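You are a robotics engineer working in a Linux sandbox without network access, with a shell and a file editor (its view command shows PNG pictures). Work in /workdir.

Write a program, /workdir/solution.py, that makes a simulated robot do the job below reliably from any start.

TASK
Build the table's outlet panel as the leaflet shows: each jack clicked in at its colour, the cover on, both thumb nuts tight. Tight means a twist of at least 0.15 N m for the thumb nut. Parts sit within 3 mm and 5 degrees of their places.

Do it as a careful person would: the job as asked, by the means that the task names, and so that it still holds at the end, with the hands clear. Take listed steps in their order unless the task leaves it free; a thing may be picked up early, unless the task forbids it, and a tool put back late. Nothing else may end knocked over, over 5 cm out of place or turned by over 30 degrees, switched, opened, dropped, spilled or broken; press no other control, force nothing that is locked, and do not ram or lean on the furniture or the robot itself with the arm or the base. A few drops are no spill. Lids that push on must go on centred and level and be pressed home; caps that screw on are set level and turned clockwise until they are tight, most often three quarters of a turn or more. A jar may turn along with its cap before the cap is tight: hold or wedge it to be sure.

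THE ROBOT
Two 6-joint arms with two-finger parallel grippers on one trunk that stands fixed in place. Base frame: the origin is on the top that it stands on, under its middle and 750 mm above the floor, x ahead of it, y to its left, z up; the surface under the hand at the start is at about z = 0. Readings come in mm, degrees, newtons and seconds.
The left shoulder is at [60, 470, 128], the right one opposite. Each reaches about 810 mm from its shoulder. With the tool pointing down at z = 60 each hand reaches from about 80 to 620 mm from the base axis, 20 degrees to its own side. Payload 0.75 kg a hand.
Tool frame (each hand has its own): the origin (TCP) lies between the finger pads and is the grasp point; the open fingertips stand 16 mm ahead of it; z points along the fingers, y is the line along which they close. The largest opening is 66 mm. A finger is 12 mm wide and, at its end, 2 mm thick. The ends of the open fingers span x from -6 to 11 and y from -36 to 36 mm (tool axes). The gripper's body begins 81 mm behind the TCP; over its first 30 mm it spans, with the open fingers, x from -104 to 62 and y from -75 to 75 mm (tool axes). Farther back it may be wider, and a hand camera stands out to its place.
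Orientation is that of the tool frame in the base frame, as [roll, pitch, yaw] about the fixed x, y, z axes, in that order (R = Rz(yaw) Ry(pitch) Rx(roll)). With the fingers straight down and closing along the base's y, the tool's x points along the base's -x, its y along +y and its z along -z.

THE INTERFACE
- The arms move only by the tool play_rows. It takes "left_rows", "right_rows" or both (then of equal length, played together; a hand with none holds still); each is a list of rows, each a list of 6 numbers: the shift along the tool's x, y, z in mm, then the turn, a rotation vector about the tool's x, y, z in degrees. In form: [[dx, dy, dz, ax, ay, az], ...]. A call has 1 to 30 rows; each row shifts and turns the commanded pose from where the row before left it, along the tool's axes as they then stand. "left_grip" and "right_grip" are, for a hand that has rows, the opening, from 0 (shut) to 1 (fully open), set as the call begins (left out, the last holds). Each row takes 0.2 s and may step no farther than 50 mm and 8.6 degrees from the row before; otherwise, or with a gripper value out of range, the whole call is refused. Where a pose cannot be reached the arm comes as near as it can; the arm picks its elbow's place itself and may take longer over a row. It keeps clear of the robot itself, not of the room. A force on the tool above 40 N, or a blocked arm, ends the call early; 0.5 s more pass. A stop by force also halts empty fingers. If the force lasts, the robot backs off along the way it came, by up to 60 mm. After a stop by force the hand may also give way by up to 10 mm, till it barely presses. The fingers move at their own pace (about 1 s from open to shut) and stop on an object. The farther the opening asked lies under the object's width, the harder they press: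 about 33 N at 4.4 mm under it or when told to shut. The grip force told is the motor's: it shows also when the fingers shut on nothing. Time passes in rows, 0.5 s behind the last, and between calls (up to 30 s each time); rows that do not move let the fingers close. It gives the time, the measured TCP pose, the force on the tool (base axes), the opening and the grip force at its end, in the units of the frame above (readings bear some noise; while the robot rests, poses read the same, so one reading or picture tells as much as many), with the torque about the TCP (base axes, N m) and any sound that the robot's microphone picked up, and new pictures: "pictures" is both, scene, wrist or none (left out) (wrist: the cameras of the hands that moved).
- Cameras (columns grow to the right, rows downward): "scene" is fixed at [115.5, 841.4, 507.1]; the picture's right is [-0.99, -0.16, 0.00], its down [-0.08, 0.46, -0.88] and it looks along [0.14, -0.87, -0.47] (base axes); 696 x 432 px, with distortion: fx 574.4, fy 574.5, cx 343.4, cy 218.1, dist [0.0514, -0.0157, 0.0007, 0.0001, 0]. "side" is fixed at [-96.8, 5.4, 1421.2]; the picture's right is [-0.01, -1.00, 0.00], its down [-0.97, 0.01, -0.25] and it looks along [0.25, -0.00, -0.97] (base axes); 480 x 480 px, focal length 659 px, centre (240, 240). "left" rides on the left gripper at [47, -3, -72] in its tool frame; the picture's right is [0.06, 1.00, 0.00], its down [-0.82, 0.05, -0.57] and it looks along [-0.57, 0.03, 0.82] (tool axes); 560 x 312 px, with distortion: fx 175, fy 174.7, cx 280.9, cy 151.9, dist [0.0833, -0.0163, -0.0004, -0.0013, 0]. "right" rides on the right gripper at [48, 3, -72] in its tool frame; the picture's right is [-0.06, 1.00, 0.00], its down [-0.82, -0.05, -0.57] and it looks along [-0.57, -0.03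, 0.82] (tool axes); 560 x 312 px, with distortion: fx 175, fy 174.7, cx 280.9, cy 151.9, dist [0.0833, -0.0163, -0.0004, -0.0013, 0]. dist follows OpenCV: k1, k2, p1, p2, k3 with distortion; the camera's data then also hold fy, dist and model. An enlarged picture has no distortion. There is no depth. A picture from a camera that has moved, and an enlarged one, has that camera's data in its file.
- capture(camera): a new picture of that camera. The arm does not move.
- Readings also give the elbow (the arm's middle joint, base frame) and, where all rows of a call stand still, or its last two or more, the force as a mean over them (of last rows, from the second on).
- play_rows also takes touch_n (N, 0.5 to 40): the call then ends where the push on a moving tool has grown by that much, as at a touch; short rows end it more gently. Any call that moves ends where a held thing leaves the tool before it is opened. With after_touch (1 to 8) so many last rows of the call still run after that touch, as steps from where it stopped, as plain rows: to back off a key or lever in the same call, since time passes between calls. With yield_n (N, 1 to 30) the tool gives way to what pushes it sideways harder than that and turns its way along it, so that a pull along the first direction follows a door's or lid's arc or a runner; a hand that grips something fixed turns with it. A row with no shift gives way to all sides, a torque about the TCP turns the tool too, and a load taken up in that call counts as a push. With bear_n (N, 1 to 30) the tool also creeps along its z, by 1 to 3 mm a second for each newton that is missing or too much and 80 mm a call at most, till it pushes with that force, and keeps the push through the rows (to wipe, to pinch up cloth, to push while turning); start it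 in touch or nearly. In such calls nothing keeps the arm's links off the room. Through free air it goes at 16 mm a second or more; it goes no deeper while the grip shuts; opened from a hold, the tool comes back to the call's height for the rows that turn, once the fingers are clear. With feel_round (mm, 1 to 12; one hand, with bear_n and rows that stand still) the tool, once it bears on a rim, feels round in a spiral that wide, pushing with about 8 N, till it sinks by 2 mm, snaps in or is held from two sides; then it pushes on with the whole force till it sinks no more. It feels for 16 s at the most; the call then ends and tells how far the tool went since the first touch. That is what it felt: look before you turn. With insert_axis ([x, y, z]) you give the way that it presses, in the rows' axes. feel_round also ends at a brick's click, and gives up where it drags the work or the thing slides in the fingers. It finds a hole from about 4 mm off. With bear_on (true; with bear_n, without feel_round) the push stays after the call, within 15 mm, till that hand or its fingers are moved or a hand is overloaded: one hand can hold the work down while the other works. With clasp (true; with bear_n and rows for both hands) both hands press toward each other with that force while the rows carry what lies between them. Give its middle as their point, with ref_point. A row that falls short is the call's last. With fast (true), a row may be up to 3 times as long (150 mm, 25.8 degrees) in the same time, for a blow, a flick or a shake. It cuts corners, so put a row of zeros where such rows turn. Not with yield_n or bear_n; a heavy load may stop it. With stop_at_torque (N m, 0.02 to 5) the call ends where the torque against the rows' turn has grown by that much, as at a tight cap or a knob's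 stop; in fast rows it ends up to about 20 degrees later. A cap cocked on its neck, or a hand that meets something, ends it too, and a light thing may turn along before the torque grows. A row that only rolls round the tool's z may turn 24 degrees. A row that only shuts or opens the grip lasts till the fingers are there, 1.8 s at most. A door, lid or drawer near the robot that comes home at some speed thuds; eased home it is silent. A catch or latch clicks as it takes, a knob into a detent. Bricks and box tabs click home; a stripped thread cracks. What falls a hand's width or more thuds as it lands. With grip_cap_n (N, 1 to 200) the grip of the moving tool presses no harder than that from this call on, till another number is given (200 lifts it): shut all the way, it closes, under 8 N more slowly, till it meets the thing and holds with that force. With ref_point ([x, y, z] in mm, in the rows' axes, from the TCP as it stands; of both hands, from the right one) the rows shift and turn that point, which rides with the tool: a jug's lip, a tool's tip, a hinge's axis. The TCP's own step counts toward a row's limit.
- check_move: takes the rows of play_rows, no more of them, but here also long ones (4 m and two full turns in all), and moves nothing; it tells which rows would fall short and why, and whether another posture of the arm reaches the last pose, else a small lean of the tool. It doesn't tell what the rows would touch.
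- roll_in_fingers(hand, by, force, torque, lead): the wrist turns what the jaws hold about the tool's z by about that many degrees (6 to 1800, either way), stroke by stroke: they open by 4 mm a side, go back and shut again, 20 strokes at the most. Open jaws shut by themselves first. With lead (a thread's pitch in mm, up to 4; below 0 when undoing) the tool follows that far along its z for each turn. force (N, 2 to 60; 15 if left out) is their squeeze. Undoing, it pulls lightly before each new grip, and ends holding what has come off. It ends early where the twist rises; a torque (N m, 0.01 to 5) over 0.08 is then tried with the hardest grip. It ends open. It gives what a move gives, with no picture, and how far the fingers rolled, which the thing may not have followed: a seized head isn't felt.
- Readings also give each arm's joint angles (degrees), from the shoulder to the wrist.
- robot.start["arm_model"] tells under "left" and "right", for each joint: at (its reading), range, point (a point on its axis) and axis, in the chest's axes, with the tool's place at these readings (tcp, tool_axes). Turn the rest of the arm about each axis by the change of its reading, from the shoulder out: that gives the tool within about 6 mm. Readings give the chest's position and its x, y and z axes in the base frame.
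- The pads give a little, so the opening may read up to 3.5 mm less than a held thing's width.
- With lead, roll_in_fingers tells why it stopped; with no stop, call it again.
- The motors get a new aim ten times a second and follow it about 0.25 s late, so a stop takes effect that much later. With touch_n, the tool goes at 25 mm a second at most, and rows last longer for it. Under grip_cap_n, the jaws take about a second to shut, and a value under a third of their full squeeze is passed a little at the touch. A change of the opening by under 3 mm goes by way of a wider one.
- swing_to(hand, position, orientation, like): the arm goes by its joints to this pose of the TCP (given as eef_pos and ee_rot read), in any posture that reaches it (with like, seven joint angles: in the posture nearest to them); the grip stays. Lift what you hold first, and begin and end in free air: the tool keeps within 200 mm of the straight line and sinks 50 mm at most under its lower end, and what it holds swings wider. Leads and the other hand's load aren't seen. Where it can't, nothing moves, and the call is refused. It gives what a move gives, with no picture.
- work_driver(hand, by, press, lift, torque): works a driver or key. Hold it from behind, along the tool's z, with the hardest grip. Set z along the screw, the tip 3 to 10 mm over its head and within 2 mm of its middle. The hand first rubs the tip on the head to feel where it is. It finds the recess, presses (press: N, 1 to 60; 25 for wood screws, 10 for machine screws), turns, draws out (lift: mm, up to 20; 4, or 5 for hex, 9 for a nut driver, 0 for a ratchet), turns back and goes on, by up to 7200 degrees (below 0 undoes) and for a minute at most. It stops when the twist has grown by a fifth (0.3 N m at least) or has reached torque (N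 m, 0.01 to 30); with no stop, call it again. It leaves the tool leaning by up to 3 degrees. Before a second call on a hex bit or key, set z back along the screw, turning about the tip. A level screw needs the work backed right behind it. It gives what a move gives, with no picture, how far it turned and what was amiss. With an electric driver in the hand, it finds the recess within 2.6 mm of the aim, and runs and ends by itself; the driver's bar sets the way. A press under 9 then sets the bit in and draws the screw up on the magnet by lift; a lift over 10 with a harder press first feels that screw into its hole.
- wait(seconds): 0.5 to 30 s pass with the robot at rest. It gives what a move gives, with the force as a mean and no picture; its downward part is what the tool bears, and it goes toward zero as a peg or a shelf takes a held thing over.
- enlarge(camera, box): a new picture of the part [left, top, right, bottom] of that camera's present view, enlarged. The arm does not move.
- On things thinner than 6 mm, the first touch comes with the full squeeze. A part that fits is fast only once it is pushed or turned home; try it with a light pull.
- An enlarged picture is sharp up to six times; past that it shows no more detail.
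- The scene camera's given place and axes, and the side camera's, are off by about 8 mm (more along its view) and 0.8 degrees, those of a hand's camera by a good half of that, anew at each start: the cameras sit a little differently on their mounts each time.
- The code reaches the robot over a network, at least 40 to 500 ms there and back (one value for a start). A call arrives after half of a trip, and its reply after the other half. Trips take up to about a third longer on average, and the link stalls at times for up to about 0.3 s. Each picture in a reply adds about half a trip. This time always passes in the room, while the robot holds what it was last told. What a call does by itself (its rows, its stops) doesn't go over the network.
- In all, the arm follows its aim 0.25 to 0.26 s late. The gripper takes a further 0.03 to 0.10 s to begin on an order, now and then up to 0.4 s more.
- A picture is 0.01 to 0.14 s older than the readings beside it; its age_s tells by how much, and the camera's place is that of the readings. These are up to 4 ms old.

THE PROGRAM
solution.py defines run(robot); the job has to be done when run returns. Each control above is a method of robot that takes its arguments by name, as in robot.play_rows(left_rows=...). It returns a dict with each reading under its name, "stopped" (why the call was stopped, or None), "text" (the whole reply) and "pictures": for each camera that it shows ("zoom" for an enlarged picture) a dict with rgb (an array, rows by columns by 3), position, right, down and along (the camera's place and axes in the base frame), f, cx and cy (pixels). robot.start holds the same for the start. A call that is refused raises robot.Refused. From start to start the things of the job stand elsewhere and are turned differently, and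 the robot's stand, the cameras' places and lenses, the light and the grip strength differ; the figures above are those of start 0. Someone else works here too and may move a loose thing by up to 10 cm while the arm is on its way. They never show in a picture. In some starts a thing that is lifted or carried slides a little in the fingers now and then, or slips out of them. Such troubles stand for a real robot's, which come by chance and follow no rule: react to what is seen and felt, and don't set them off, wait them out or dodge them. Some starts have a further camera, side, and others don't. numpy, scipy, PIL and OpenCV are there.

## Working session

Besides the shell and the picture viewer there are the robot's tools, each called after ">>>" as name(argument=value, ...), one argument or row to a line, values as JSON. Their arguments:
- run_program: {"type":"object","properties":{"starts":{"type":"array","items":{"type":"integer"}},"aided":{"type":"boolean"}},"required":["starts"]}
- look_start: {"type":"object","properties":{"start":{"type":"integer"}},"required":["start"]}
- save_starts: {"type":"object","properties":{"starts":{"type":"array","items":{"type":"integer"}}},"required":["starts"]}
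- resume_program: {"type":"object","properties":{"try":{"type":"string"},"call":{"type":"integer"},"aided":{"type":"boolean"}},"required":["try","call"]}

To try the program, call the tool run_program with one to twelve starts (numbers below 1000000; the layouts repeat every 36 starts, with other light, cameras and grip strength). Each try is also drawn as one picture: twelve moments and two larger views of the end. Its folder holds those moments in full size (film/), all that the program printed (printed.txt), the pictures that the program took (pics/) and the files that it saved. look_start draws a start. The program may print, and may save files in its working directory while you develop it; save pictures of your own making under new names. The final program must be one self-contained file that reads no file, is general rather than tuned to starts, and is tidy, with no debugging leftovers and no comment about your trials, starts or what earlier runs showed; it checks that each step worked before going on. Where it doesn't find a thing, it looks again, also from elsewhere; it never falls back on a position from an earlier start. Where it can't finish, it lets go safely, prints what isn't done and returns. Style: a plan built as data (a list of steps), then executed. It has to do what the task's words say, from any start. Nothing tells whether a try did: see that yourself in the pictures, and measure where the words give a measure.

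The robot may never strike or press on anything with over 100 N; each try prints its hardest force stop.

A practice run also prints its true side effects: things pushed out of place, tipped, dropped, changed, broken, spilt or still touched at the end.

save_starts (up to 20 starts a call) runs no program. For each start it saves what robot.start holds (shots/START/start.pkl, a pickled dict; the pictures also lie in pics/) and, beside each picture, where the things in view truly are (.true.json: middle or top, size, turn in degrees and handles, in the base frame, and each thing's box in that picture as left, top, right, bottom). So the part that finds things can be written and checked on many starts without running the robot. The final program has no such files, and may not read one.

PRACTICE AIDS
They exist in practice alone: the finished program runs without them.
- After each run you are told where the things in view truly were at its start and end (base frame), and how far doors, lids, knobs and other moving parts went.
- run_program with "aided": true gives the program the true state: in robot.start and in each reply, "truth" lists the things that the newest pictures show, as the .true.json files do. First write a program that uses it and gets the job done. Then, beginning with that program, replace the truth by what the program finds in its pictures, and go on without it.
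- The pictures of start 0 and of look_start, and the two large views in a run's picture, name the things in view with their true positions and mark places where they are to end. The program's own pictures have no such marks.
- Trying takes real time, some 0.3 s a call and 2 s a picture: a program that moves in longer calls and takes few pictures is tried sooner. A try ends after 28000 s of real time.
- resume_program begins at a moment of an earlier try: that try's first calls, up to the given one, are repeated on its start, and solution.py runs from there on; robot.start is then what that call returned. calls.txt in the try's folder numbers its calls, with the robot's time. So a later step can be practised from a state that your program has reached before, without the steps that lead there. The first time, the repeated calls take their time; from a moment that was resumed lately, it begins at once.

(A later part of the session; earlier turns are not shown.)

```bash
cd /workdir; cat src/d_kin.py src/e_arm.py src/f_calib.py
```

```text
# ---------------------------------------------------------------- an arm's kinematics

def about_z(angle):
    c, s = np.cos(np.radians(angle)), np.sin(np.radians(angle))
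    return np.array([[c, -s, 0], [s, c, 0], [0, 0, 1]])


def about_y(angle):
    c, s = np.cos(np.radians(angle)), np.sin(np.radians(angle))
    return np.array([[c, 0, s], [0, 1, 0], [-s, 0, c]])


def down(heading, tilt=0.0):
    """The tool pointing down, turned by heading about the vertical and leaning about its closing line."""
    return about_z(heading) @ about_y(180 + tilt)


class Kinematics:
    """Joint angles are counted about the base's z and y axes, with the arm upright at zero."""

    def __init__(self, start, hand):
        model, used = start["arm_model"][hand], [0, 1, 3, 4, 5, 6]
        at, points, axes, ranges = (np.array(model[k], float)[used] for k in ("at", "point", "axis", "range"))
        T, upright = np.eye(4), []
        for angle, point, axis in zip(at, points, axes):
            upright.append(apply(T, point))
            R = turn(-angle * axis / norm(axis))
            T = T @ pose(point - R @ point, R)
        self.shoulder = np.round(upright[1] + start["chest position"])
        self.upper = (upright[2] - upright[1])[[0, 2]]
        self.fore = upright[4][2] - upright[2][2]
        self.hand = apply(T, model["tcp"])[2] - upright[4][2]
        self.low, self.high = ranges.T

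    def tool(self, q):
        swing = about_z(q[0])
        upper, fore = swing @ about_y(q[1]), swing @ about_y(q[1] + q[2])
        R = fore @ about_z(q[3]) @ about_y(q[4]) @ about_z(q[5])
        return pose(self.shoulder + upper[:, [0, 2]] @ self.upper + self.fore * fore[:, 2] + self.hand * R[:, 2], R)

    def joints(self, T, roll=0.0):
        """The elbow-up joint angles of a tool pose, with the last one nearest to roll; NaN beyond reach."""
        wrist = T[:3, 3] - self.hand * T[:3, 2] - self.shoulder
        out, a, b, c = np.hypot(*wrist[:2]), norm(self.upper), self.fore, norm(wrist)
        if not abs(a - b) < c < a + b:
            return np.full(6, np.nan)
        crook = np.arctan2(*self.upper)
        swing, lift, bend = np.degrees([
            np.arctan2(wrist[1], wrist[0]),
            np.arctan2(out, wrist[2]) - np.arccos((a * a + c * c - b * b) / (2 * a * c)) - crook,
            np.arccos((c * c - a * a - b * b) / (2 * a * b)) + crook])
        R = (about_z(swing) @ about_y(lift + bend)).T @ T[:3, :3]
        twist, nod, last = np.degrees([np.arctan2(R[1, 2], R[0, 2]), np.arccos(np.clip(R[2, 2], -1, 1)),
                                       np.arctan2(R[2, 1], -R[2, 0])])
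        return np.array([swing, lift, bend, twist, nod, roll + wrap(last - roll)])
# ---------------------------------------------------------------- moving an arm

FULL_OPENING = 66.0
NEAR_BOX = (130, 25, 430, 192)
WIDE_BOX = (130, 0, 430, 167)
FAR_BOX = (80, 0, 480, 223)
SIGHT_LINE = 12.0
STRAIGHTEST = 34.0
TRAVEL_HEIGHT = 75.0
RUN_UP = np.array([0.5, 0, 0, 0.9, 0, 0.9])


class Trouble(Exception):
    """A step did not work out."""


class Arm:
    """One arm with its camera. Poses are those of the real fingers; q holds the angles that are read."""

    def __init__(self, robot, hand):
        self.robot, self.hand, self.kin = robot, hand, Kinematics(robot.start, hand)
        self.heard = ""
        self.read(robot.start)
        picture = robot.start["pictures"][hand]
        axes = Rotation.from_matrix(np.c_[picture["right"], picture["down"], picture["along"]])
        self.mount = inv(self.kin.tool(self.q)) @ pose(picture["position"], axes.as_matrix())
        self.errors = np.zeros(17)
        self.aim, self.wish, self.way, self.trim = self.q.copy(), self.q.copy(), np.ones(6), np.zeros(6)
        self.synced, self.fresh, self.rows_played = False, True, 0

    def read(self, reply):
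        self.reply = reply
        R = Rotation.from_euler("xyz", reply[self.hand + "_ee_rot"], degrees=True).as_matrix()
        self.q = self.kin.joints(pose(reply[self.hand + "_eef_pos"], R))
        self.opening = reply[self.hand + "_opening"]
        self.heard += str(reply.get("heard") or "")
        return reply

    def footing(self, errors):
        return pose(self.kin.shoulder) @ step(np.r_[errors[12:], 0]) @ pose(-self.kin.shoulder)

    def tool_at(self, q, errors=None):
        """The errors are six joint offsets, a small move of the tool, and one of the arm's foot."""
        errors = self.errors if errors is None else errors
        return self.footing(errors) @ self.kin.tool(q + errors[:6]) @ step(errors[6:12])

    @property
    def tool(self):
        return self.tool_at(self.q)

    def joints_for(self, T, roll=0.0):
        links = inv(self.footing(self.errors)) @ T @ inv(step(self.errors[6:12]))
        return self.kin.joints(links, roll + self.errors[5]) - self.errors[:6]

    def reaches(self, q):
        return bool(q[2] > STRAIGHTEST and np.all(q > self.kin.low + 5) and np.all(q < self.kin.high - 5))

    def bearing(self, point):
        x, y = np.asarray(point[:2]) - self.kin.shoulder[:2]
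        return np.degrees(np.arctan2(y, x)), np.hypot(x, y)

    def facing(self, point, distance, heading=None, slant=0):
        """Joint angles from which the camera sees the point above the fingers, as steeply as it can."""
        sight, outward = about_y(-SIGHT_LINE)[:, 2], self.bearing(point)[0]
        for lean in range(slant, 60, 5):
            R = turn(-lean * about_z(outward)[:, 1]) @ down(outward if heading is None else heading, SIGHT_LINE)
            q = self.joints_for(pose(point - R @ (self.mount[:3, 3] + distance * sight), R))
            if self.reaches(q):
                return q
        return None

    def lag(self, q, way):
        """How far the aim must lead each joint, against friction and weight, when it goes this way."""
        out = norm((self.kin.tool(q) @ [0, 0, -self.kin.hand, 1])[:2] - self.kin.shoulder[:2])
        return self.trim + np.where(way > 0, [0.12, 0.1 - 0.001 * out, -0.12, 0.18, 0.15, 0.15],
                                    [-0.12, 0.2 - 0.004 * out, -0.8, -0.18, -0.22, -0.15])

    def between(self, a, b, pace):
        """Joint angles on the way from a to b, round the shoulder, pace millimetres apart."""
        A, B = self.kin.tool(a), self.kin.tool(b)
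        rounds = [(T[0, 3] - self.kin.shoulder[0]) + 1j * (T[1, 3] - self.kin.shoulder[1]) for T in (A, B)]
        swing = np.angle(rounds[1] / rounds[0])
        length = max(norm(B[:3, 3] - A[:3, 3]), abs(swing) * np.abs(rounds).max(),
                     5.5 * abs(b[5] - a[5] - (b[0] - a[0])), 5.5 * norm(turn_of(A[:3, :3].T @ B[:3, :3])))
        path = []
        for s in np.linspace(0, 1, int(length / pace) + 2)[1:-1]:
            at = (abs(rounds[0]) + s * (abs(rounds[1]) - abs(rounds[0]))) * np.exp(1j * (np.angle(rounds[0]) + s * swing))
            z = (1 - s) * about_z(np.degrees(s * swing)) @ A[:3, 2] + s * about_z(np.degrees((s - 1) * swing)) @ B[:3, 2]
            x = np.cross([0, 1, 0], z)
            R = np.c_[x / norm(x), np.cross(z, x) / norm(x) / norm(z), z / norm(z)]
            q = self.kin.joints(pose((*(self.kin.shoulder[:2] + (at.real, at.imag)), A[2, 3] + s * (B[2, 3] - A[2, 3])), R))
            plain = a + s * (b - a)
            path.append(plain if np.isnan(q).any() else np.r_[q[:5], plain[5]])
        return path + [b]

    def follow(self, *legs, opening=None, **options):
        """Plays legs of (joint angles, pace), with the aim led ahead of the joints' friction."""
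        rows = []
        for goal, pace in legs:
            if np.isnan(goal).any():
                raise Trouble("a pose is out of reach")
        for goal, pace in legs:
            for q in self.between(self.wish, goal, pace):
                self.way = np.where(abs(q - self.wish) > 1e-3, np.sign(q - self.wish), self.way)
                aim = np.clip(q + self.lag(q, self.way), self.kin.low + 0.3, self.kin.high - 0.3)
                whole = step_of(inv(self.kin.tool(self.aim)) @ self.kin.tool(aim))
                parts = int(max(norm(whole[:3]) / 48, norm(whole[3:]) / 8.3)) + 1
                stops = [self.kin.tool(s) for s in np.linspace(self.aim, aim, parts + 1)]
                rows += [step_of(inv(A) @ B).tolist() for A, B in zip(stops, stops[1:])]
                self.aim, self.wish = aim, q
        if opening is not None:
            options[self.hand + "_grip"] = float(np.clip(opening / FULL_OPENING, 0, 1))
        self.rows_played += len(rows)
        for first in range(0, len(rows), 30):
            reply = self.read(self.robot.play_rows(**{self.hand + "_rows": rows[first:first + 30]}, **options))
            if reply["stopped"] or "out of reach" in reply["text"]:
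                self.lose_aim()
                return reply["stopped"] or "out of reach"
        return None

    def hold_still(self, rows=1, opening=None, **options):
        if opening is not None:
            options[self.hand + "_grip"] = float(np.clip(opening / FULL_OPENING, 0, 1))
        return self.read(self.robot.play_rows(**{self.hand + "_rows": [[0.0] * 6] * rows}, **options))

    def above(self, q, level):
        """Joint angles with the tool at least this high, drawn in toward the shoulder where it must be."""
        T = self.tool_at(q)
        if T[2, 3] >= level:
            return q
        inward = -about_z(self.bearing(T[:3, 3])[0])[:, 0]
        for pull in range(0, 100, 10):
            high = self.joints_for(pose((0, 0, level - T[2, 3]) + pull * inward) @ T, q[5])
            if high[2] > STRAIGHTEST - 6:
                break
        return high

    def travel(self, q, level=TRAVEL_HEIGHT + FINGER_TIP + 10, opening=None):
        """Up, across and down."""
        legs = [(self.above(self.wish, level), 30), (self.above(q, level), 45), (q, 30)]
        if not self.synced or self.rows_played > 60:
            self.must(self.follow(legs.pop(0)))
            self.sync()
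        self.must(self.follow(*legs, opening=opening))

    def settle_on(self, T, run=28, opening=None, run_up=RUN_UP):
        """Comes straight down on T with every joint arriving as it did the time before, and learns from the miss."""
        goal, top, start = (self.joints_for(raised(T, rise), self.wish[5]) for rise in (0, run, run + 12))
        now = self.tool_at(self.wish)
        rise = self.joints_for(raised(now, max(0, T[2, 3] + run - now[2, 3])), self.wish[5])
        self.must(self.follow((rise, 15), (start - run_up, 20), (top, 5), (goal, 8), opening=opening))
        if self.tool[2, 3] - T[2, 3] < 7:
            self.trim += (1.0 if self.fresh else 0.6) * np.clip(goal - self.q, -1.5, 1.5)
            self.fresh = False

    def move(self, T, pace=8, **options):
        return self.follow((self.joints_for(T, self.wish[5]), pace), **options)

    def lift(self):
        """Straight up from where the tool is, slowly at first."""
        slow = self.above(self.q, self.tool[2, 3] + 20)
        return self.follow((slow, 5), (self.above(self.q, self.tool[2, 3] + 50), 15))

    def must(self, stopped):
        if stopped:
            raise Trouble(f"the {self.hand} arm was stopped: {stopped}")

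    def park(self):
        self.travel(self.joints_for(pose(self.kin.shoulder + (280, 0, 60), down(0))), opening=FULL_OPENING)

    def lose_aim(self):
        self.aim, self.wish, self.synced = self.q.copy(), self.q.copy(), False

    def sync(self):
        """Tells the robot the aim outright, after calls that moved it by themselves."""
        T = self.kin.tool(self.aim)
        self.read(self.robot.swing_to(hand=self.hand, position=T[:3, 3].tolist(), like=self.reply[self.hand + "_joint angles"],
                                      orientation=Rotation.from_matrix(T[:3, :3]).as_euler("xyz", degrees=True).tolist()))
        self.synced, self.fresh, self.rows_played, self.trim = True, True, 0, np.zeros(6)

    def picture(self, box=NEAR_BOX):
        picture = self.robot.enlarge(camera=self.hand, box=[float(b) for b in box])["pictures"]["zoom"]
        return View(picture, self.tool @ self.mount, [(fingers(self.opening), self.tool)])
# ---------------------------------------------------------------- finding the chassis, and the arms' errors

ERROR_SIZES = np.array([1, 0.6, 0.5, 3, 2, 3, 0.3, 0.3, 1, 0.3, 0.3, 0.1, 4, 3, 2.5, 0.3, 0.4])


def chassis_by_strips(view):
    """The chassis's rough pose from its red and blue label strips, or None."""
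    r, g, b = np.moveaxis(log_colour(view.smooth), 2, 0)
    bars = []
    for mask in ((r - g > 0.35) & (abs(g - b) < 0.45 * (r - g)), (b - r > 0.45) & (g > r)):
        mask = cv2.morphologyEx(mask.astype(np.uint8) * view.clear, cv2.MORPH_CLOSE, np.ones((7, 9), np.uint8))
        count, labels, stats, _ = cv2.connectedComponentsWithStats(mask)
        blobs = [view.on_plane(np.argwhere(labels == k)[:, ::-1], BAY_FLOOR)[:, :2]
                 for k in range(1, count) if stats[k, cv2.CC_STAT_AREA] > 40]
        bars.append([p for p in blobs if 30 < np.ptp(p, axis=0).max() < 230])
    best, size = None, 0
    for red in bars[0]:
        for blue in bars[1]:
            both = np.vstack([red, blue])
            along = np.linalg.svd(both - both.mean(0), full_matrices=False)[2][0]
            along *= np.sign(along @ (blue.mean(0) - red.mean(0)))
            across = np.array([-along[1], along[0]])
            end, begin = np.percentile(red @ along, 99.5), np.percentile(blue @ along, 0.5)
            if -5 < begin - end < 25 and np.std(both @ across) < 7 and len(both) > size:
                middle = along * (end + begin) / 2 + across * (np.mean(both @ across) + 35.9)
                best, size = flat(*middle, 0, np.degrees(np.arctan2(along[1], along[0]))), len(both)
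    return best


class Calibration:
    """Solves for the chassis's place and each arm's errors from all views of the chassis and the fingers."""

    def __init__(self, arms):
        self.arms, self.views, self.place = arms, [], None
        self.told = {arm: arm.mount for arm in arms}
        self.finger_views = {arm: [] for arm in arms}
        self.covariance = np.diag(np.r_[ERROR_SIZES, ERROR_SIZES, 30, 30, 5] ** 2)

    @property
    def chassis(self):
        return flat(*self.place[:2], 0, self.place[2])

    def seen_from(self, arm, q, unknowns):
        errors = unknowns[:-3].reshape(2, -1)[self.arms.index(arm)]
        return inv(arm.tool_at(q, errors) @ arm.mount) @ flat(*unknowns[-3:-1], 0, unknowns[-1])

    def unknowns(self):
        return np.r_[self.arms[0].errors, self.arms[1].errors, self.place]

    def doubt(self, arm):
        """The spread of where the chassis may appear to this arm's camera now."""
        now = self.unknowns()
        M = self.seen_from(arm, arm.q, now)
        J = np.array([step_of(inv(M) @ self.seen_from(arm, arm.q, now + e)) for e in 1e-3 * np.eye(len(now))]).T * 1e3
        floor = spread_of(1.5, 0.4, inv(M)[:3, 3])
        return np.linalg.cholesky(J @ self.covariance @ J.T + floor @ floor.T)

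    def add_fingers(self, arm, view):
        sure = len(self.finger_views[arm]) > 1
        T, found, info = fit(View(view.picture, view.camera), fingers(arm.opening, False), arm.tool,
                             spread_of(1.5 if sure else 4, 0.4, arm.mount[:3, 3]), searches=2 if sure else 3)
        if found > 0.5:
            self.finger_views[arm].append((inv(view.camera) @ T, np.linalg.cholesky(info + 1e-6 * np.eye(6)).T))

            def misfit(change):
                mount = self.told[arm] @ step(change)
                parts = [root @ step_of(inv(mount @ F)) for F, root in self.finger_views[arm]]
                return np.concatenate([p / np.sqrt(1 + norm(p) / 6) for p in parts] + [change / [3, 3, 5, 0.5, 0.5, 0.5]])

            arm.mount = self.told[arm] @ step(least_squares(misfit, np.zeros(6)).x)
        return found

    def add_chassis(self, arm, view, T, info):
        M = inv(view.camera) @ T
        floor = spread_of(0.4, 0.12, inv(M)[:3, 3])
        root = np.linalg.inv(np.linalg.cholesky(np.linalg.inv(info + 1e-6 * np.eye(6)) + floor @ floor.T))
        self.views.append((arm, arm.q.copy(), inv(M), root))
        if self.place is None:
            self.place = np.r_[T[:2, 3], yaw_of(T)]

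        def misfit(unknowns):
            parts = [root @ step_of(back @ self.seen_from(who, q, unknowns)) for who, q, back, root in self.views]
            return np.concatenate([p / np.sqrt(1 + norm(p) / 5) for p in parts] + [unknowns[:-3] / np.tile(ERROR_SIZES, 2)])

        solved = least_squares(misfit, self.unknowns(), method="lm", xtol=1e-4, ftol=1e-4)
        self.arms[0].errors, self.arms[1].errors, self.place = np.split(solved.x, [len(ERROR_SIZES), -3])
        self.covariance = np.linalg.inv(solved.jac.T @ solved.jac)

    def first_look(self, arm):
        """Finds the chassis without knowing this arm's errors."""
        spots = [(370, -70), (430, -150), (320, 0), (450, 30), (300, -200)]
        for spot in ([] if self.place is None else [self.place[:2] - (20, 0)]) + spots:
            q = arm.facing(np.r_[spot, 0], 300, heading=0)
            if q is None or arm.follow((q, 45)):
                continue
            view = arm.picture(FAR_BOX)
            rough = chassis_by_strips(view)
            if rough is not None:
                turned = spread_of(2, (3, 3, 1), (0, -36, BAY_FLOOR))
                nearer = np.r_[0.03 * apply(inv(rough), view.camera[:3, 3]), 0, 0, 0]
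                spread = np.linalg.cholesky(turned @ turned.T + np.outer(nearer, nearer))
                T, found, info = fit(view, SHAPES["chassis"], rough, spread, searches=4)
                if found > 0.4:
                    self.add_fingers(arm, view)
                    return self.add_chassis(arm, view, T, info / 10)
        raise Trouble("the chassis was not found")

    def look(self, arm, others=()):
        view = arm.picture()
        T, found, info = fit(view, SHAPES["chassis"], self.chassis, self.doubt(arm), others, searches=3)
        self.add_fingers(arm, view)
        if found > 0.5:
            self.add_chassis(arm, view, T, info)
        return found

    def tour(self, arm):
        """Looks at the chassis with the wrist turned and leaning in several ways."""
        side = 1 if arm.hand == "left" else -1
        for x, height, heading, tilt, opening in ((110, 170, 0, 0, 66), (140, 130, -45, -12, 40), (110, 110, -90, 0, 20),
                                                  (150, 120, -90, 15, 50), (60, 110, -90, -15, 30), (130, 110, 90, 0, 66),
                                                  (100, 130, 45, 10, 10), (150, 110, 0, 0, 66)):
            for outward in (0, 30, 60, 90):
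                point = apply(self.chassis, (-side * (x + outward), 0, height))
                q = arm.joints_for(pose(point, down(self.place[2] + 90 + side * heading, tilt)))
                if arm.reaches(q):
                    arm.follow((q, 45), opening=opening)
                    arm.hold_still()
                    self.look(arm)
                    break
```

```bash
cd /workdir; cat src/g_find.py src/h_plan.py
```

```text
# ---------------------------------------------------------------- finding the parts

LEVEL, SPAN = 25.0, 175


class Thing:
    def __init__(self, name, T, score=0.0):
        self.name, self.shape, self.T, self.score, self.fitted = name, SHAPES[name], T, score, False

    @property
    def middle(self):
        return apply(self.T, (0, 0, self.shape.size[2] / 2))

    @property
    def upright(self):
        return lean_of(self.T) < 30

    def overlaps(self, other):
        if norm(self.T[:3, 3] - other.T[:3, 3]) > (norm(self.shape.size) + norm(other.shape.size)) / 2:
            return False
        for a, b in ((self, other), (other, self)):
            inside = abs(apply(inv(a.T), b.middle) - (0, 0, a.shape.size[2] / 2)) - a.shape.size / 2
            if inside.max() < b.shape.size.min() / 2 - 3:
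                return True
        return False


def rests(name, lying):
    """The ways a part can rest: its pose under the middle of its upper face, and that face's size and height."""
    size = SHAPES[name].size
    if name == "cover":
        return [(pose((-167.85, 0, 0)), (38.8, 50.5, 24))]
    found = []
    for R in map(turn, [(0, 0, 0)] + lying * [(90, 0, 0), (0, 90, 0), (180, 0, 0)]):
        upper = abs(R @ size).round(1) - (0, 2.4 * (size[2] > 36 and R[2, 2] > 0.5), 0)
        found.append((pose((0, 0, upper[2] / 2) - R[:, 2] * size[2] / 2, R), tuple(upper)))
    return found


def tones(colours):
    """Brightness, and tint in two components."""
    r, g, b = np.moveaxis(log_colour(colours), -1, 0)
    return (r + g + b) / 3, (r - g) / 2 ** 0.5, (r + g - 2 * b) / 6 ** 0.5


def likeness(seen, expected, brighter=0.0, slack=0.4):
    """From 0 to 1: how well two tones agree, given that light and sheen change brightness and pale the tint."""
    (light, a, b), (light0, a0, b0) = seen, expected
    scale = np.clip((a * a0 + b * b0) / (a0 ** 2 + b0 ** 2 + 1e-6), 0.5, 1.55)
    off = ((a - scale * a0) ** 2 + (b - scale * b0) ** 2) / (0.15 + 0.12 * scale * np.hypot(a0, b0)) ** 2
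    return 1 / (1 + off + ((light - light0 - brighter) / slack) ** 2)


def colour_match(view, shape, T):
    """How well the part's upper side has the colours that it should."""
    box_ = view.pixels(apply(T, shape.corners.reshape(-1, 3)))
    lo, hi = np.maximum(box_.min(0), 0), np.minimum(box_.max(0), view.rgb.shape[1::-1])
    uv = np.stack(np.meshgrid(*np.linspace(lo, hi, 24).T), -1).reshape(-1, 2)
    depth, expected = view.cast([(shape, T)], uv)
    lit = (abs(expected[:, None] - shape.colour).max(2) < 0.1).any(1)
    keep = view.shows(uv) & np.isfinite(depth) & lit
    if keep.sum() < 8:
        return 0.0
    seen, expected = tones(view.sample(view.even, uv[keep])), tones(expected[keep])
    brighter = np.median(seen[0] - expected[0])
    return likeness(seen, expected, brighter).mean() / (1 + (brighter / 0.7) ** 2)


def outlines(view, sizes):
    """For each size of upper face: how well a rectangle's edges show at each place, and at which turn."""
    eye, centre = view.camera[:3, 3], view.on_plane(view.centre, LEVEL)
    pixel = norm(centre - eye) / 200
    grid = (np.arange(2 * SPAN + 1) - SPAN) * pixel
    plan = centre + np.stack(np.broadcast_arrays(grid[None], grid[:, None], 0), -1)
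    uv = view.pixels(plan)
    colours, shown = view.sample(view.even, uv), cv2.erode(np.float32(view.shows(uv)), np.ones((3, 3)))
    image = cv2.GaussianBlur(log_colour(colours), (0, 0), 0.5)
    best = {size: np.zeros((2,) + shown.shape, np.float32) for size in sizes}
    for yaw in range(0, 180, 10):
        M = cv2.getRotationMatrix2D((SPAN, SPAN), yaw, 1)
        turned, seen, edges = cv2.warpAffine(image, M, shown.shape), cv2.warpAffine(shown, M, shown.shape), []
        for across in (np.outer(np.ones(5), (-0.1, 0, 0.1)), np.outer((-0.1, 0, 0.1), np.ones(5))):
            edge = cv2.sqrt(cv2.transform(cv2.filter2D(turned, -1, across) ** 2, np.ones((1, 3)))) * seen
            edges.append(edge / (edge + 0.06))
        edges = [np.maximum(edges[axis] - 0.3 * edges[1 - axis], 0) for axis in (0, 1)]
        for size in sizes:
            half = np.array(size[:2]) / 2 / pixel * (eye[2] - LEVEL) / (eye[2] - size[2] - 2.5)
            sides = []
            for axis in (0, 1):
                along = cv2.blur(edges[axis], (1, max(int(2 * half[1 - axis]) - 4, 1) | 1)[::1 - 2 * axis])
                sides += [np.roll(along, sign * round(half[axis]), 1 - axis) for sign in (-1, 1)]
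            score = sum(sides) / 6 + np.minimum(np.minimum(*sides[:2]), np.minimum(*sides[2:])) / 3
            score = cv2.warpAffine(score, M, shown.shape, flags=cv2.WARP_INVERSE_MAP | cv2.INTER_LINEAR)
            np.copyto(best[size][1], yaw, where=score > best[size][0])
            np.maximum(score, best[size][0], out=best[size][0])
    return plan, pixel, tones(colours), best


def guesses(view, lying):
    """(score, name, rest, place, view) where the view may show a part; lying tells for each name if it may lie."""
    ways = [(name, rest, size) for name in lying for rest, size in rests(name, lying[name])]
    plan, pixel, colours, best = outlines(view, {size for _, _, size in ways})
    eye, found = view.camera[:3, 3], []
    alike = {name: np.float32(likeness(colours, tones(SHAPES[name].main_colour), slack=0.6)) for name in lying}
    for name, rest, size in ways:
        score, yaws = best[size]
        score = score * cv2.blur(alike[name], (int(min(size[:2]) / pixel) | 1,) * 2) ** 0.7
        peaks = np.argwhere((score == cv2.dilate(score, np.ones((7, 7)))) & (score > 0.1))
        for row, column in peaks[np.argsort(-score[tuple(peaks.T)])][:8]:
            x, y, _ = eye + (plan[row, column] - eye) * (eye[2] - size[2] - 2.5) / (eye[2] - LEVEL)
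            found.append((score[row, column], name, rest, flat(x, y, 2.5, yaws[row, column]), view))
    return found


def examine(view, name, T, shift, angle, others=(), searches=2, colour_weight=0.5):
    """A resting part fitted to the view, with a score for its edges and colours."""
    shape, up = SHAPES[name], abs(T[2, :3])
    pivot, lean = np.array([0, 0, shape.size[2] / 2]), 0.5
    if name == "cover":
        pivot[0] = np.clip(apply(inv(T), view.on_plane(view.centre, 24))[0], -STUD_X, STUD_X)
    if name == "barrier" and up[2] > 0.9:
        others, lean = list(others) + [(HOLDER, T)], 1.5
    spread = spread_of(shift + (min(shift, 2.5) - shift) * up, lean + (angle - lean) * up, pivot)
    T, found, _ = fit(view, shape, T, spread, others, searches)
    return Thing(name, T, found * colour_match(view, shape, T) ** colour_weight)


def best_views(views, thing):
    """The views that show the whole thing, the sharpest first."""
    corners = apply(thing.T, thing.shape.corners.reshape(-1, 3))
    shown = [(view.shows(view.pixels(corners)).mean(), view) for view in views]
    shown.sort(key=lambda pair: norm(pair[1].camera[:3, 3] - thing.middle) / (pair[0] + 0.01))
    return [view for share, view in shown if share > (0.3 if thing.name == "cover" else 0.7)]


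def confirm(views, view, name, T):
    """The part fitted to a view, scored by that view and by the best of the others."""
    thing = examine(view, name, T, 3, 5)
    for other in [v for v in best_views(views, thing) if v is not view][:1 if thing.score > 0.4 else 0]:
        worse, thing = sorted((thing, examine(other, name, thing.T, 2, 2)), key=lambda t: t.score)
        thing.score += 0.3 * (worse.score - thing.score)
    return thing


def find_parts(views, wanted, allowed):
    """The likely parts in the views, best first; wanted is {name: (how many, may be lying)}."""
    lying = {name: may_lie for name, (_, may_lie) in wanted.items()}
    pool = sorted((guess for view in views for guess in guesses(view, lying)), key=lambda guess: -guess[0])
    found = []
    for name, (count, may_lie) in wanted.items():
        shape, options = SHAPES[name], []
        sure = [t for t in found if t.score > 0.7]
        for score, _, rest, place, view in (guess for guess in pool if guess[1] == name):
            rough = Thing(name, place @ rest)
            if len(options) < (200 if may_lie else 100) and allowed(rough) and not any(t.overlaps(rough) for t in sure):
                for T in (place @ flat(0, 0, 0, a) @ rest for a in (0, 90, 180, 270)):
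                    options.append((Thing(name, T, score * colour_match(view, shape, T) ** 2), view))
        tried, good = [], 0
        for rough, view in sorted(options, key=lambda option: -option[0].score):
            there = [t for t in tried if t.overlaps(rough) and t.upright == rough.upright]
            if len(there) >= (1 if any(t.score > 0.78 for t in there) else 3):
                continue
            if len(tried) >= 4 * count + 6 + 4 * may_lie or (good >= count and not any(t.overlaps(rough) for t in tried)):
                continue
            tried.append(confirm(views, view, name, rough.T))
            good += tried[-1].score > 0.78 and not there
        found += tried
    chosen = []
    for thing in sorted(found, key=lambda t: -t.score - 0.05 * t.upright):
        if thing.score > 0.35 and not any(thing.overlaps(t) for t in chosen):
            chosen.append(thing)
    return chosen
# ---------------------------------------------------------------- choosing grasps

# tip: how high the fingertips hold the part for fitting it; across: the axes along which they may close then,
# with their costs; turns: the turns under which it is the same; slide: how it may shift and turn in the fingers.
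# clear: the height above its seat at which it clears all else; play: how roomy the way in is; stages: for each
# rim on the way in, the height at which it is lined up, and the gates (aim, limit) that it must then sink to.
Kind = namedtuple("Kind", "tip across turns slide clear play stages")
INTO_BAY = (17, ((4, 7.5), (-2, 4)))
MODULE = Kind(17, {1: 0}, (0, 180), (3, 0.3, 3, 0.4, 5, 0.4), 40, 1.0, (INTO_BAY,))
JACK = MODULE._replace(tip=21.5, across={1: 0, 0: 5}, clear=20, stages=((23, ((10, 13.5), (-2, 10))),))
KINDS = dict.fromkeys(("mains", "fuse", "charger", "video", "blank"), MODULE) | {
    "white carrier": MODULE._replace(turns=(0,)), "black carrier": MODULE._replace(turns=(0,)),
    "barrier": MODULE._replace(across={0: 0, 1: 25}, clear=16),
    "end block": MODULE._replace(clear=48, stages=((51, ((37, 41),)), INTO_BAY)),
    "red jack": JACK, "yellow jack": JACK, "blue jack": JACK, "green jack": JACK,
    "cover": Kind(8, {1: 0}, (0, 180), (3, 0.3, 1, 0.3, 2, 0.4), 36, 1.0, ((28, ((14, 17.5), (7, 10.5), (-3, 2.5))),)),
    "nut": Kind(3, {1: 0}, (0, 120, 240), (2.5, 0.3, 1, 0.2, 0.2, 0.2), 7, 1.5, ((10, ((-1, 7),)),))}

Grasp = namedtuple("Grasp", "arm hold width opening cost")


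def corners_of(shape, T):
    return apply(T, shape.corners.reshape(-1, 3))


def hand_points(opening):
    """Points on the fingers, open this far, and on the gripper's body."""
    points = [(FINGER_X + x * (5.5 + 0.235 * back), side * (opening / 2 + out * (1.5 + 0.36 * back)), FINGER_TIP - back)
              for back in (0, 5, 10, 16, 22, 30, 40, 55, 70) for x in (-1, -0.3, 0.3, 1) for side in (-1, 1) for out in (0, 1)]
    points += [(x, y, z) for x in np.linspace(-104, 62, 9) for y in np.linspace(-75, 75, 7) for z in (-81, -111)]
    return np.array(points + [(x, y, -68) for x in (35, 50, 66) for y in (-22, 0, 22)])


class Room:
    """What stands on the table, as boxes, to keep the hands clear of."""

    def __init__(self, things, chassis, arms):
        boxes = [(thing.T, thing.shape.lo.min(0), thing.shape.hi.max(0)) for thing in things]
        boxes += [(chassis, (-187, -25.5, 0), (187, 25.5, BAY_TOP)), (chassis, (-187, -46, 0), (187, 46, BAY_FLOOR))]
        boxes += [(chassis, (x - 3, -3, 0), (x + 3, 3, STUD_TOP)) for x in (-STUD_X, STUD_X)]
        boxes += [(np.eye(4), (-45, -45, 0), (45, 45, 600)), (np.eye(4), (-58, -58, 0), (58, 58, 60))]
        self.back = np.array([inv(b[0]) for b in boxes])
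        self.lo, self.hi = (np.array([b[i] for b in boxes], float) for i in (1, 2))
        self.shoulders = [arm.kin.shoulder[:2] for arm in arms]
        self.leaflet = chassis[0, 3] + 165

    def gap(self, points):
        local = np.einsum("bij,pj->bpi", self.back[:, :3, :3], points) + self.back[:, None, :3, 3]
        beyond = np.maximum(self.lo[:, None] - local, local - self.hi[:, None])
        gaps = [(norm(np.maximum(beyond, 0)) + np.minimum(beyond.max(2), 0)).min(), 2 * points[:, 2].min() + 2]
        for at in self.shoulders:
            out = norm(points[:, :2] - at)
            gaps += [np.maximum(out - 98, points[:, 2] - 20).min(), (out - 55).min()]
        return min(gaps)

    def cost(self, tool, opening):
        """Grows as the hand comes near anything; infinite where it would touch."""
        points = hand_points(opening)
        world, body = apply(tool, points), points[:, 2] < -60
        gap = min(self.gap(world[~body]), self.gap(world[body]) - 4)
        near = world[abs(world[:, 1]) < 260]
        over = np.max(near[:, 0] - 0.4 * near[:, 2] - self.leaflet, initial=0)
        return np.inf if gap < 0.5 else 60 / gap + over / 2


def holding(heading, tilt, tip):
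    """The tool's pose in a part's frame, with the fingertips' middle at tip."""
    R = down(heading, tilt)
    return pose(tip - R @ (FINGER_X, 0, FINGER_TIP), R)


def posture(arm, T):
    """The cost of working at this tool pose and coming down on it."""
    low, high = arm.joints_for(T), arm.joints_for(raised(T, 85))
    if not (arm.reaches(low) and arm.reaches(high) and abs(low[5] - high[5]) < 90 and low[4] > 20):
        return np.inf
    return max(0, 58 - low[2]) / 2 + max(0, abs(low[5]) - 150) / 2


def grasps(arms, thing, T, room, fitting):
    """The ways to take the thing at T, best first: for fitting it, or else for moving or tipping it."""
    size, kind, found = thing.shape.size, KINDS[thing.name], []
    frame, axes, tilts, headings = np.eye(4), kind.across, range(-35, 36, 5), (0, 180)
    if not fitting:
        up = np.sign(T[2, :3]) * (abs(T[2, :3]) == abs(T[2, :3]).max())
        level = np.eye(3)[np.flatnonzero(up == 0)[0]]
        frame = pose((0, 0, size[2] / 2) - up * size / 2, np.c_[level, np.cross(up, level), up])
        size, axes = abs(frame[:3, :3].T @ size), {0: 0, 1: 0}
        tilts = (0, 10, -10, 20, -20, 30, -30, 40, -40, 45, -45, 50, -50)
    if thing.name == "nut" and fitting:
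        tilts, headings = (0,), range(0, 360, 30)
    for axis, heading, tilt in product(axes, headings, tilts):
        if size[axis] > FULL_OPENING - 10:
            continue
        height = kind.tip if lean_of(T) < 30 and abs(tilt) < 40 else max(size[2] / 2 - 3, 1.5)
        hold = frame @ holding(heading + 90 * (axis == 0), tilt, (0, 0, height + 5 * abs(np.sin(np.radians(tilt)))))
        if thing.name == "nut" and fitting:
            hold = hold @ pose((FINGER_X, 0, 0))
        price = {size[axis] + play: room.cost(T @ hold, size[axis] + play) + extra for play, extra in ((14, 0), (7, 6))}
        opening = min(price, key=price.get)
        for arm in arms if np.isfinite(price[opening]) else ():
            cost = posture(arm, T @ hold) + price[opening] + abs(tilt) / 3 + axes[axis]
            if np.isfinite(cost):
                found.append(Grasp(arm, hold, size[axis], opening, cost))
    return sorted(found, key=lambda g: g.cost)


def best_route(choices, goals, room):
    """The cheapest (cost, grasp, goal) that takes a thing to one of the goals."""
    best = (np.inf, None, None)
    for grasp in choices:
        for goal in goals if grasp.cost < best[0] else ():
            cost = grasp.cost + posture(grasp.arm, goal @ grasp.hold)
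            if cost < best[0]:
                cost += room.cost(goal @ grasp.hold, grasp.width + 7)
                best = (cost, grasp, goal) if cost < best[0] else best
    return best
```

```bash
cd /workdir; cat src/i_look.py src/j_work.py; cat dev/logger.py
```

```text
# ---------------------------------------------------------------- keeping track of the table

# The spots that the cameras look at, as rings round a shoulder: (radius, bearings outward from straight ahead).
SURVEYS = (((170, (80, 30, -20, -80)), (300, (-83, -48, -13, 22)), (430, (17, -8, -33, -58, -80)), (560, (-66, -43, -20, 3))),
           ((140, (110, 55, -50, -105)), (240, (-100, -65, -30, 5, 45)), (365, (28, 0, -24, -46, -69, -92)),
            (495, (-88, -70, -50, -31, -10, 12))))


class Bench:
    """The arms, and what is known of the things on the table."""

    def __init__(self, robot):
        self.robot = robot
        self.arms = [Arm(robot, hand) for hand in ("left", "right")]
        self.calibration = Calibration(self.arms)
        self.things, self.chassis, self.busy, self.views = [], None, None, []

    def use(self, arm):
        """Sends the other arm out of the way."""
        if self.busy is not arm:
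            self.arms[arm is self.arms[0]].park()
        self.busy = arm

    def calibrate(self):
        for arm in self.arms[::-1]:
            self.use(arm)
            arm.sync()
            self.calibration.first_look(arm)
            self.calibration.tour(arm)
        self.chassis = Thing("chassis", self.calibration.chassis)

    def room(self, without=None):
        return Room([t for t in self.things if t is not without], self.chassis.T, self.arms)

    def around(self, view, *without):
        """The things that may hide others in this view."""
        near = [t for t in self.things + [self.chassis] if t not in without]
        return [(t.shape, t.T) for t in near if t.shape.size[0] > 100 or
                np.all(abs(view.pixels(t.middle) - view.centre) < view.centre + 100)]

    def look_at(self, point, distance, arm=None, heading=None, slant=0, box=WIDE_BOX):
        if arm is None:
            arm = min(self.arms, key=lambda a: a.bearing(point)[1] - 60 * (a is self.busy))
        q = arm.facing(np.asarray(point, float), distance, heading, slant)
        if q is None:
            return None
        self.use(arm)
        arm.travel(q, opening=FULL_OPENING)
        return arm.picture(box)

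    def survey(self, rings):
        views = []
        for arm in sorted(self.arms, key=lambda a: a is not self.busy):
            outward = np.sign(arm.kin.shoulder[1])
            spots = [arm.kin.shoulder[:2] + r * about_z(outward * a)[:2, 0] for r, bearings in rings for a in bearings]
            views += [self.look_at((x, y, 20), 340, arm) for x, y in spots if y < 475]
        views = [view for view in views if view]
        self.views += views
        return views

    def may_be(self, thing):
        """Tells whether a loose thing could be there."""
        near = min(arm.bearing(thing.middle)[1] for arm in self.arms)
        return 95 < near < 680 and thing.middle[0] > -60 and not any(thing.overlaps(t) for t in self.things + [self.chassis])

    def accept(self, views, wanted):
        """Adds the wanted things that the views show, with a closer look at the doubtful; returns what is still wanted."""
        wanted = dict(wanted)
        for thing in find_parts(views, wanted, self.may_be):
            if thing.name not in wanted or not self.may_be(thing):
                continue
            count, may_lie = wanted[thing.name]
            first = thing.score
            if thing.score < 0.74 or not thing.upright:
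                view = self.look_at(thing.middle, 200, slant=20) if thing.name != "cover" else None
                closer = find_parts([view], {thing.name: (1, may_lie)}, thing.overlaps) if view else []
                thing = closer[0] if closer else Thing(thing.name, thing.T, thing.score * (view is None))
            note("cand", thing.name, thing.middle, "%.2f %.2f" % (first, thing.score), thing.upright)
            if thing.score > 0.62:
                self.things.append(thing)
                wanted[thing.name] = (count - 1, may_lie)
                wanted = {name: want for name, want in wanted.items() if want[0]}
        return wanted

    def find_all(self, names):
        wanted = {name: (names.count(name), "jack" in name) for name in SHAPES if name in names}
        for rings in SURVEYS:
            wanted = wanted and self.accept(self.survey(rings), wanted)

    def search(self, name, near=None):
        """Looks for a part in any posture: round a point if one is given, then all over the table."""
        wanted, views = {name: (1, name != "cover")}, []
        for shifts in () if near is None else (((0, 0), (-50, 30)), ((90, 0), (-45, 100), (-45, -100))):
            views += [self.look_at((*(near[:2] + shift), 20), 300, slant=10) for shift in shifts]
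            wanted = wanted and self.accept([view for view in views if view], wanted)
            if not wanted:
                return
        for rings in SURVEYS:
            wanted = wanted and self.accept(self.survey(rings), wanted)
        if wanted:
            raise Trouble(f"the {name} was not found")

    def panel(self):
        """The chassis and all that is fitted to it, as one shape."""
        parts = [self.chassis] + [thing for thing in self.things if thing.fitted]
        return Shape([(apply(inv(self.chassis.T) @ thing.T, corners), colour, disc) for thing in parts
                      for corners, colour, disc in zip(thing.shape.corners, thing.shape.colour, thing.shape.disc)], 1.5)

    def find_panel(self):
        """Looks for the chassis again, as it may have been moved."""
        for shift in ((0, 0), (-60, -60), (-60, 60), (60, 0)):
            view = self.look_at((*(self.chassis.T[:2, 3] + shift), 0), 300, heading=0, box=FAR_BOX)
            for rough in (self.chassis.T, chassis_by_strips(view)) if view else ():
                if rough is not None:
                    T, found, _ = fit(view, self.panel(), rough, spread_of((3, 3, 1), (0.3, 0.3, 1)), searches=3)
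                    note("panel", "%.2f" % found, step_of(inv(self.chassis.T) @ T))
                    if found > 0.55:
                        return self.shift_panel(levelled(T))
        raise Trouble("the chassis was not found")

    def relocate(self, view, thing, shift, angle):
        """Corrects a resting thing's pose from a view; tells whether the view showed it there."""
        seen = examine(view, thing.name, thing.T, shift, angle, self.around(view, thing), 3 if shift > 2 else 2, 0.25)
        note("reloc", thing.name, "%.2f" % seen.score, step_of(inv(thing.T) @ seen.T))
        if seen.score > 0.45:
            thing.T = seen.T
        return seen.score > 0.45

    def expect(self, view, thing, shift, angle):
        if view is None or not self.relocate(view, thing, shift, angle):
            raise Trouble(f"the {thing.name} is not where it was expected")

    def shift_panel(self, T):
        """Takes a new pose of the chassis for all that is fitted to it."""
        change = T @ inv(self.chassis.T)
        for thing in self.things:
            thing.T = change @ thing.T if thing.fitted else thing.T
        self.chassis.T = T

    def clutter(self, points):
        """How strong the edges are that the survey showed at these points on the table."""
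        rough = []
        for view in self.views:
            uv = view.pixels(points)
            if view.shows(uv).all():
                rough.append(np.percentile(view.sample(view.roughness, uv), 90))
        return min(rough, default=0.05)
# ---------------------------------------------------------------- handling the parts

FIRM_HOLD = (0.5, 0.25, 0.6, 0.4, 0.4, 0.3)
TRAY_FLOOR = 5.0


def in_part(spread, hold):
    """A spread given in the tool's axes, about the fingertips, as one in the held part's axes."""
    R, tip = hold[:3, :3], apply(hold, (FINGER_X, 0, FINGER_TIP - 4))
    turns = R * np.array(spread[3:])
    return np.block([[R * np.array(spread[:3]), np.cross(tip, np.radians(turns).T).T], [np.zeros((3, 3)), turns]])


class Handler(Bench):
    """Takes parts up and moves them. hold is the tool's pose in the held part's frame."""

    def __init__(self, robot):
        super().__init__(robot)
        self.held = self.grasp = self.gripped = self.hold = self.taken_from = None
        self.tries, self.dice = 0, np.random.default_rng(0)

    def come_over(self, thing, grasp, height, spread, level=None):
        """Centres the open fingers above the thing; level is the height of what it stands on, where that is known."""
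        arm = grasp.arm
        for _ in range(4):
            arm.settle_on(raised(thing.T @ grasp.hold, height), 20, opening=grasp.opening)
            view = arm.picture()
            self.expect(view, thing, *spread)
            if level is not None:
                top = thing.shape.size[2]
                thing.T[:3, 3] = view.on_plane(view.pixels(apply(thing.T, (0, 0, top))), level + top) - top * thing.T[:3, 2]
            miss = inv(raised(thing.T @ grasp.hold, height)) @ arm.tool
            note("over", step_of(miss))
            if norm(miss[:2, 3]) < (1.5 if level is None else 0.7) and norm(turn_of(miss[:3, :3])) < 2:
                break

    def touch_down(self, thing, grasp):
        """The height of what the thing stands on, felt with the open fingers."""
        arm = grasp.arm
        arm.must(arm.move(raised(thing.T @ grasp.hold, -7), 4))
        level = apply(arm.tool, (FINGER_X, 0, FINGER_TIP))[2]
        note("level", level, thing.T[2, 3], arm.reply[arm.hand + "_force"])
        if level > TRAY_FLOOR + 3.5:
            raise Trouble(f"the fingers met something beside the {thing.name}")
        return level

    def pick(self, thing, grasp):
        arm, top = grasp.arm, corners_of(thing.shape, thing.T)[:, 2].max()
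        rough, fine = (4, 3), (1.5, 1)
        if thing.name == "cover":
            end = min((apply(thing.T, (x, 0, 24)) for x in (-150, 150)), key=lambda p: arm.bearing(p)[1])
            self.expect(self.look_at(end, 190, arm), thing, 4, 1)
            rough, fine = (1, 0.5), (0.5, 0.3)
        self.use(arm)
        over = top + 8 - apply(thing.T @ grasp.hold, (FINGER_X, 0, FINGER_TIP))[2]
        arm.travel(arm.joints_for(raised(thing.T @ grasp.hold, over + 43)), opening=grasp.opening + 20)
        self.expect(arm.picture(WIDE_BOX), thing, *rough)
        self.come_over(thing, grasp, over, fine)
        if thing.name == "nut" and thing.upright:
            self.come_over(thing, grasp, over, fine, self.touch_down(thing, grasp))
        arm.must(arm.move(thing.T @ grasp.hold, 5))
        arm.hold_still(1, opening=0)
        arm.hold_still(2)
        off = step_of(inv(thing.T @ grasp.hold) @ arm.tool)
        note("shut", arm.opening, grasp.width, off)
        if abs(arm.opening + 1 - grasp.width) > 3.5:
            raise Trouble(f"the fingers did not close on the {thing.name}")
        self.held, self.grasp, self.taken_from = thing, grasp, thing.T
        self.gripped = self.hold = grasp.hold @ step(off * (1, 0, 1, 0, 1, 0))
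        arm.must(arm.lift())

    def hover(self, T, height):
        """Carries the held thing over T, and finds from two pictures how it sits in the fingers."""
        arm, thing = self.grasp.arm, self.held
        depth = self.hold[2, 3] if thing.upright else 30
        arm.travel(arm.joints_for(raised(T @ self.hold, height + 32)), TRAVEL_HEIGHT + depth + 5)
        far = arm.picture()
        arm.settle_on(raised(T @ self.hold, height), 20)
        near = arm.picture()
        found = self.feel_hold(near.together_with(far), may_have_slid=True)
        return far, near, found

    def feel_hold(self, view, may_have_slid=False):
        """Updates the hold from a view; returns how well that shows the thing."""
        arm, thing = self.grasp.arm, self.held
        prior, slide = arm.tool @ inv(self.gripped), KINDS[thing.name].slide
        T, found, _ = fit(view, thing.shape, prior, in_part(np.minimum(FIRM_HOLD, slide), self.gripped), searches=0)
        if may_have_slid:
            slid, better, _ = fit(view, thing.shape, prior, in_part(slide, self.gripped), searches=3)
            note("  wide", "%.2f %.2f" % (found, better), step_of(inv(prior) @ slid))
            if better > found + 0.02:
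                T, found, self.gripped = slid, better, inv(slid) @ arm.tool
        if found > 0.5:
            self.hold, thing.T = inv(T) @ arm.tool, T
        note("  hold", "%.2f" % found, step_of(inv(self.gripped) @ self.hold))
        return found

    def let_go(self):
        arm, thing = self.grasp.arm, self.held
        thing.T, self.held = thing.T if thing.fitted else arm.tool @ inv(self.hold), None
        arm.follow((arm.q, 5))
        arm.hold_still(3, opening=self.grasp.width + 7)
        arm.must(arm.lift())

    def set_down(self, T):
        arm, thing = self.grasp.arm, self.held
        self.hover(T, 14)
        arm.must(arm.move(raised(T @ self.hold, -4), 3))
        note("set", step_of(inv(T) @ arm.tool @ inv(self.hold)))
        self.let_go()
        thing.T = pose((*thing.T[:2, 3], T[2, 3]), T[:3, :3])

    def spots(self, thing):
        """Clear places on the table, those first that both arms reach well."""
        room = self.room(thing)
        ring = np.array([(r * np.cos(a), r * np.sin(a), 4) for r in (0, 15) for a in np.arange(0, 6, 1.0)])
        disc = np.array([(x, y, 2) for x in range(-32, 33, 3) for y in range(-32, 33, 3) if np.hypot(x, y) < 33])
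        spots = []
        for x in range(110, 500, 20):
            for y in range(-200, 201, 20):
                gap = min(room.gap(ring + (x, y, 0) + (0, 0, 12)), room.leaflet - x - 30)
                if gap > 25 and room.gap(ring + (x, y, 0)) > 9:
                    spots.append((max(arm.bearing((x, y))[1] for arm in self.arms) - 2 * min(gap, 34) + max(0, 170 - np.hypot(x, y)), x, y))
        for _, x, y in sorted(spots):
            if self.clutter(disc + (x, y, 0)) < 0.02:
                yield x, y

    def choices(self, thing, room, fitting):
        """The grasps of a resting thing: low ones avoid rims, and after a failure their order is shuffled."""
        found = []
        for grasp in grasps(self.arms, thing, thing.T, room, fitting):
            tips = [(FINGER_X + x, side * (grasp.opening / 2 + y), FINGER_TIP) for x in (-4, 0, 4) for y in (0, 2, 4) for side in (-1, 1)]
            tips = apply(thing.T @ grasp.hold, tips)
            rims = 150 * self.clutter(tips) if tips[:, 2].mean() < TRAY_FLOOR + 6 else 0
            found.append(grasp._replace(cost=grasp.cost + rims + self.dice.uniform(-5, 5) * self.tries))
        return sorted(found, key=lambda grasp: grasp.cost)

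    def route(self, thing, goals):
        """The next (grasp, place, whether that is one of the goals) on the thing's way."""
        room, best = self.room(thing), (np.inf, None, None, False)
        if thing.upright:
            best = best_route(self.choices(thing, room, True), goals, room) + (True,)
        if best[0] < 45 or (thing.name == "cover" and best[1]):
            return best[1:]
        choices = self.choices(thing, room, thing.name == "nut" and thing.upright)
        overturned = lean_of(thing.T) > 135
        ways = [rest for rest, _ in rests(thing.name, True)][1:3] if overturned else [np.eye(4)]
        for _, (x, y) in zip(range(6), self.spots(thing)):
            for yaw, way in product(range(0, 360, 30), ways):
                stop = flat(x, y, 0, yaw) @ way
                cost, grasp, _ = best_route(choices, [stop], room)
                if cost + 15 < best[0]:
                    cost += 15 if overturned else 15 + best_route(grasps(self.arms, thing, stop, room, True), goals, room)[0]
                    best = (cost, grasp, stop, False) if cost < best[0] else best
            if best[0] < 70:
                break
        if best[1] is None:
            raise Trouble(f"there is no way to take the {thing.name}")
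        return best[1:]

    def fetch(self, thing, base, seat):
        """Takes the thing up in the way that suits its seat; returns the seat as turned."""
        for _ in range(4):
            self.shift_panel(levelled(self.chassis.T))
            grasp, goal, last = self.route(thing, [base.T @ seat @ flat(0, 0, 0, a) for a in KINDS[thing.name].turns])
            note("ROUTE", thing.name, grasp.arm.hand, round(lean_of(grasp.hold) - 180), grasp.width, round(grasp.cost), last, goal[:2, 3])
            self.pick(thing, grasp)
            if last:
                return inv(base.T) @ goal
            self.set_down(goal)
        raise Trouble(f"the {thing.name} could not be brought within reach")

    def free_hand(self):
        """Puts down what the working hand still holds, and lifts the hand clear."""
        arm, thing = self.busy, self.held
        arm.hold_still(2)
        arm.lose_aim()
        loose = thing and not thing.fitted
        if loose:
            thing.T = arm.tool @ inv(self.hold)
        if loose and arm.opening > self.grasp.width / 2:
            arm.must(arm.lift())
            room, grasp = self.room(thing), self.grasp._replace(hold=self.hold, cost=0)
            stops = [flat(x, y, 0, yaw) for _, (x, y) in zip(range(4), self.spots(thing)) for yaw in range(0, 360, 45)]
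            stop = None if thing.name == "cover" else best_route([grasp], stops, room)[2]
            self.set_down(self.taken_from if stop is None else stop)
        else:
            self.held = None
            arm.hold_still(3, opening=arm.opening + 7)
            arm.must(arm.lift())
import pickle, time, traceback, json, glob, os
np.set_printoptions(suppress=True,linewidth=200,precision=1)
LOG=[]; NOTES=[]; PX=[None]
class Proxy:
    def __init__(s,r): s.r=r; s.start=r.start; s.Refused=r.Refused; s.n=0; s.t=0; PX[0]=s
    def __getattr__(s,name):
        f=getattr(s.r,name)
        def g(**k):
            r=f(**k); s.n+=1; s.t=r.get('time_s',s.t)
            LOG.append(('call',s.n,name,k,r))
            snd=[(a,b) for a,b in r.items() if 'sound' in a or 'heard' in a or 'micro' in a]+[l for l in r.get('text','').split('\n') if 'click' in l or 'thud' in l or 'crack' in l]
            if r.get('stopped') or snd: note('reply',name,r.get('stopped'),snd)
            return r
        return g
def note(*a):
    NOTES.append('%d %.0f '%(PX[0].n,PX[0].t)+' '.join(('%.1f'%x if isinstance(x,float) else str(x)) for x in a)); open('notes.txt','a').write(NOTES[-1]+'\n')
_fit=fit
def fit(view,shape,prior,spread,others=(),searches=2):
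    r=_fit(view,shape,prior,spread,others,searches)
    nm=lambda sh:([n for n,s in SHAPES.items() if s is sh]+[None])[0]
    LOG.append(('fit',PX[0].n,nm(shape),view.camera,prior,r,spread,[(nm(s),T) for s,T in others],[(-2*s.corners[0,4:,1].max(),T) for s,T in view.fingers],searches)); return r
def save(): pickle.dump(LOG,open('log.pkl','wb'))
NAMES={'outlet chassis':'chassis','outlet cover':'cover','barrier':'barrier','end block':'end block','mains module':'mains','fuse module':'fuse','charger module':'charger','video module':'video','blank module':'blank'}
def start_no(): return int(os.getcwd().split('start')[-1].split('_')[0])
def truth(s):
    th={}
    for f in sorted(glob.glob(f'/workdir/shots/{s%36}/pics/*.true.json'),key=lambda f:'side' not in f):
        for t in json.load(open(f))['things']: th.setdefault((t['name'],tuple(t['centre'])),t)
    out=[]; car=['white carrier','black carrier']; jk=['red jack','yellow jack','blue jack']
    for t in th.values():
        n=NAMES.get(t['name']) or (car.pop(0) if 'carrier' in t['name'] else jk.pop(0))
        out.append((n,flat(*t['centre'][:2],t['foot_top_z'][0],t['yaw']),t['tilt']))
    return out
def dump(b,tag):
    st=dict(n=PX[0].n,place=b.calibration.place,arms=[{k:v for k,v in a.__dict__.items() if k not in('robot','kin','reply')} for a in b.arms],things=[(t.name,t.T,t.fitted) for t in b.things],chassis=b.chassis.T,busy=b.arms.index(b.busy) if b.busy else None)
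    pickle.dump(st,open('state_%s.pkl'%tag,'wb')); note('state',tag)
def restore(b,path):
    st=pickle.load(open(path,'rb')); b.calibration.place=st['place']
    for a,d in zip(b.arms,st['arms']): a.__dict__.update(d)
    b.things=[]
    for n,T,f in st['things']: b.things.append(Thing(n,T)); b.things[-1].fitted=f
    b.chassis=Thing('chassis',st['chassis']); b.busy=None if st['busy'] is None else b.arms[st['busy']]
```

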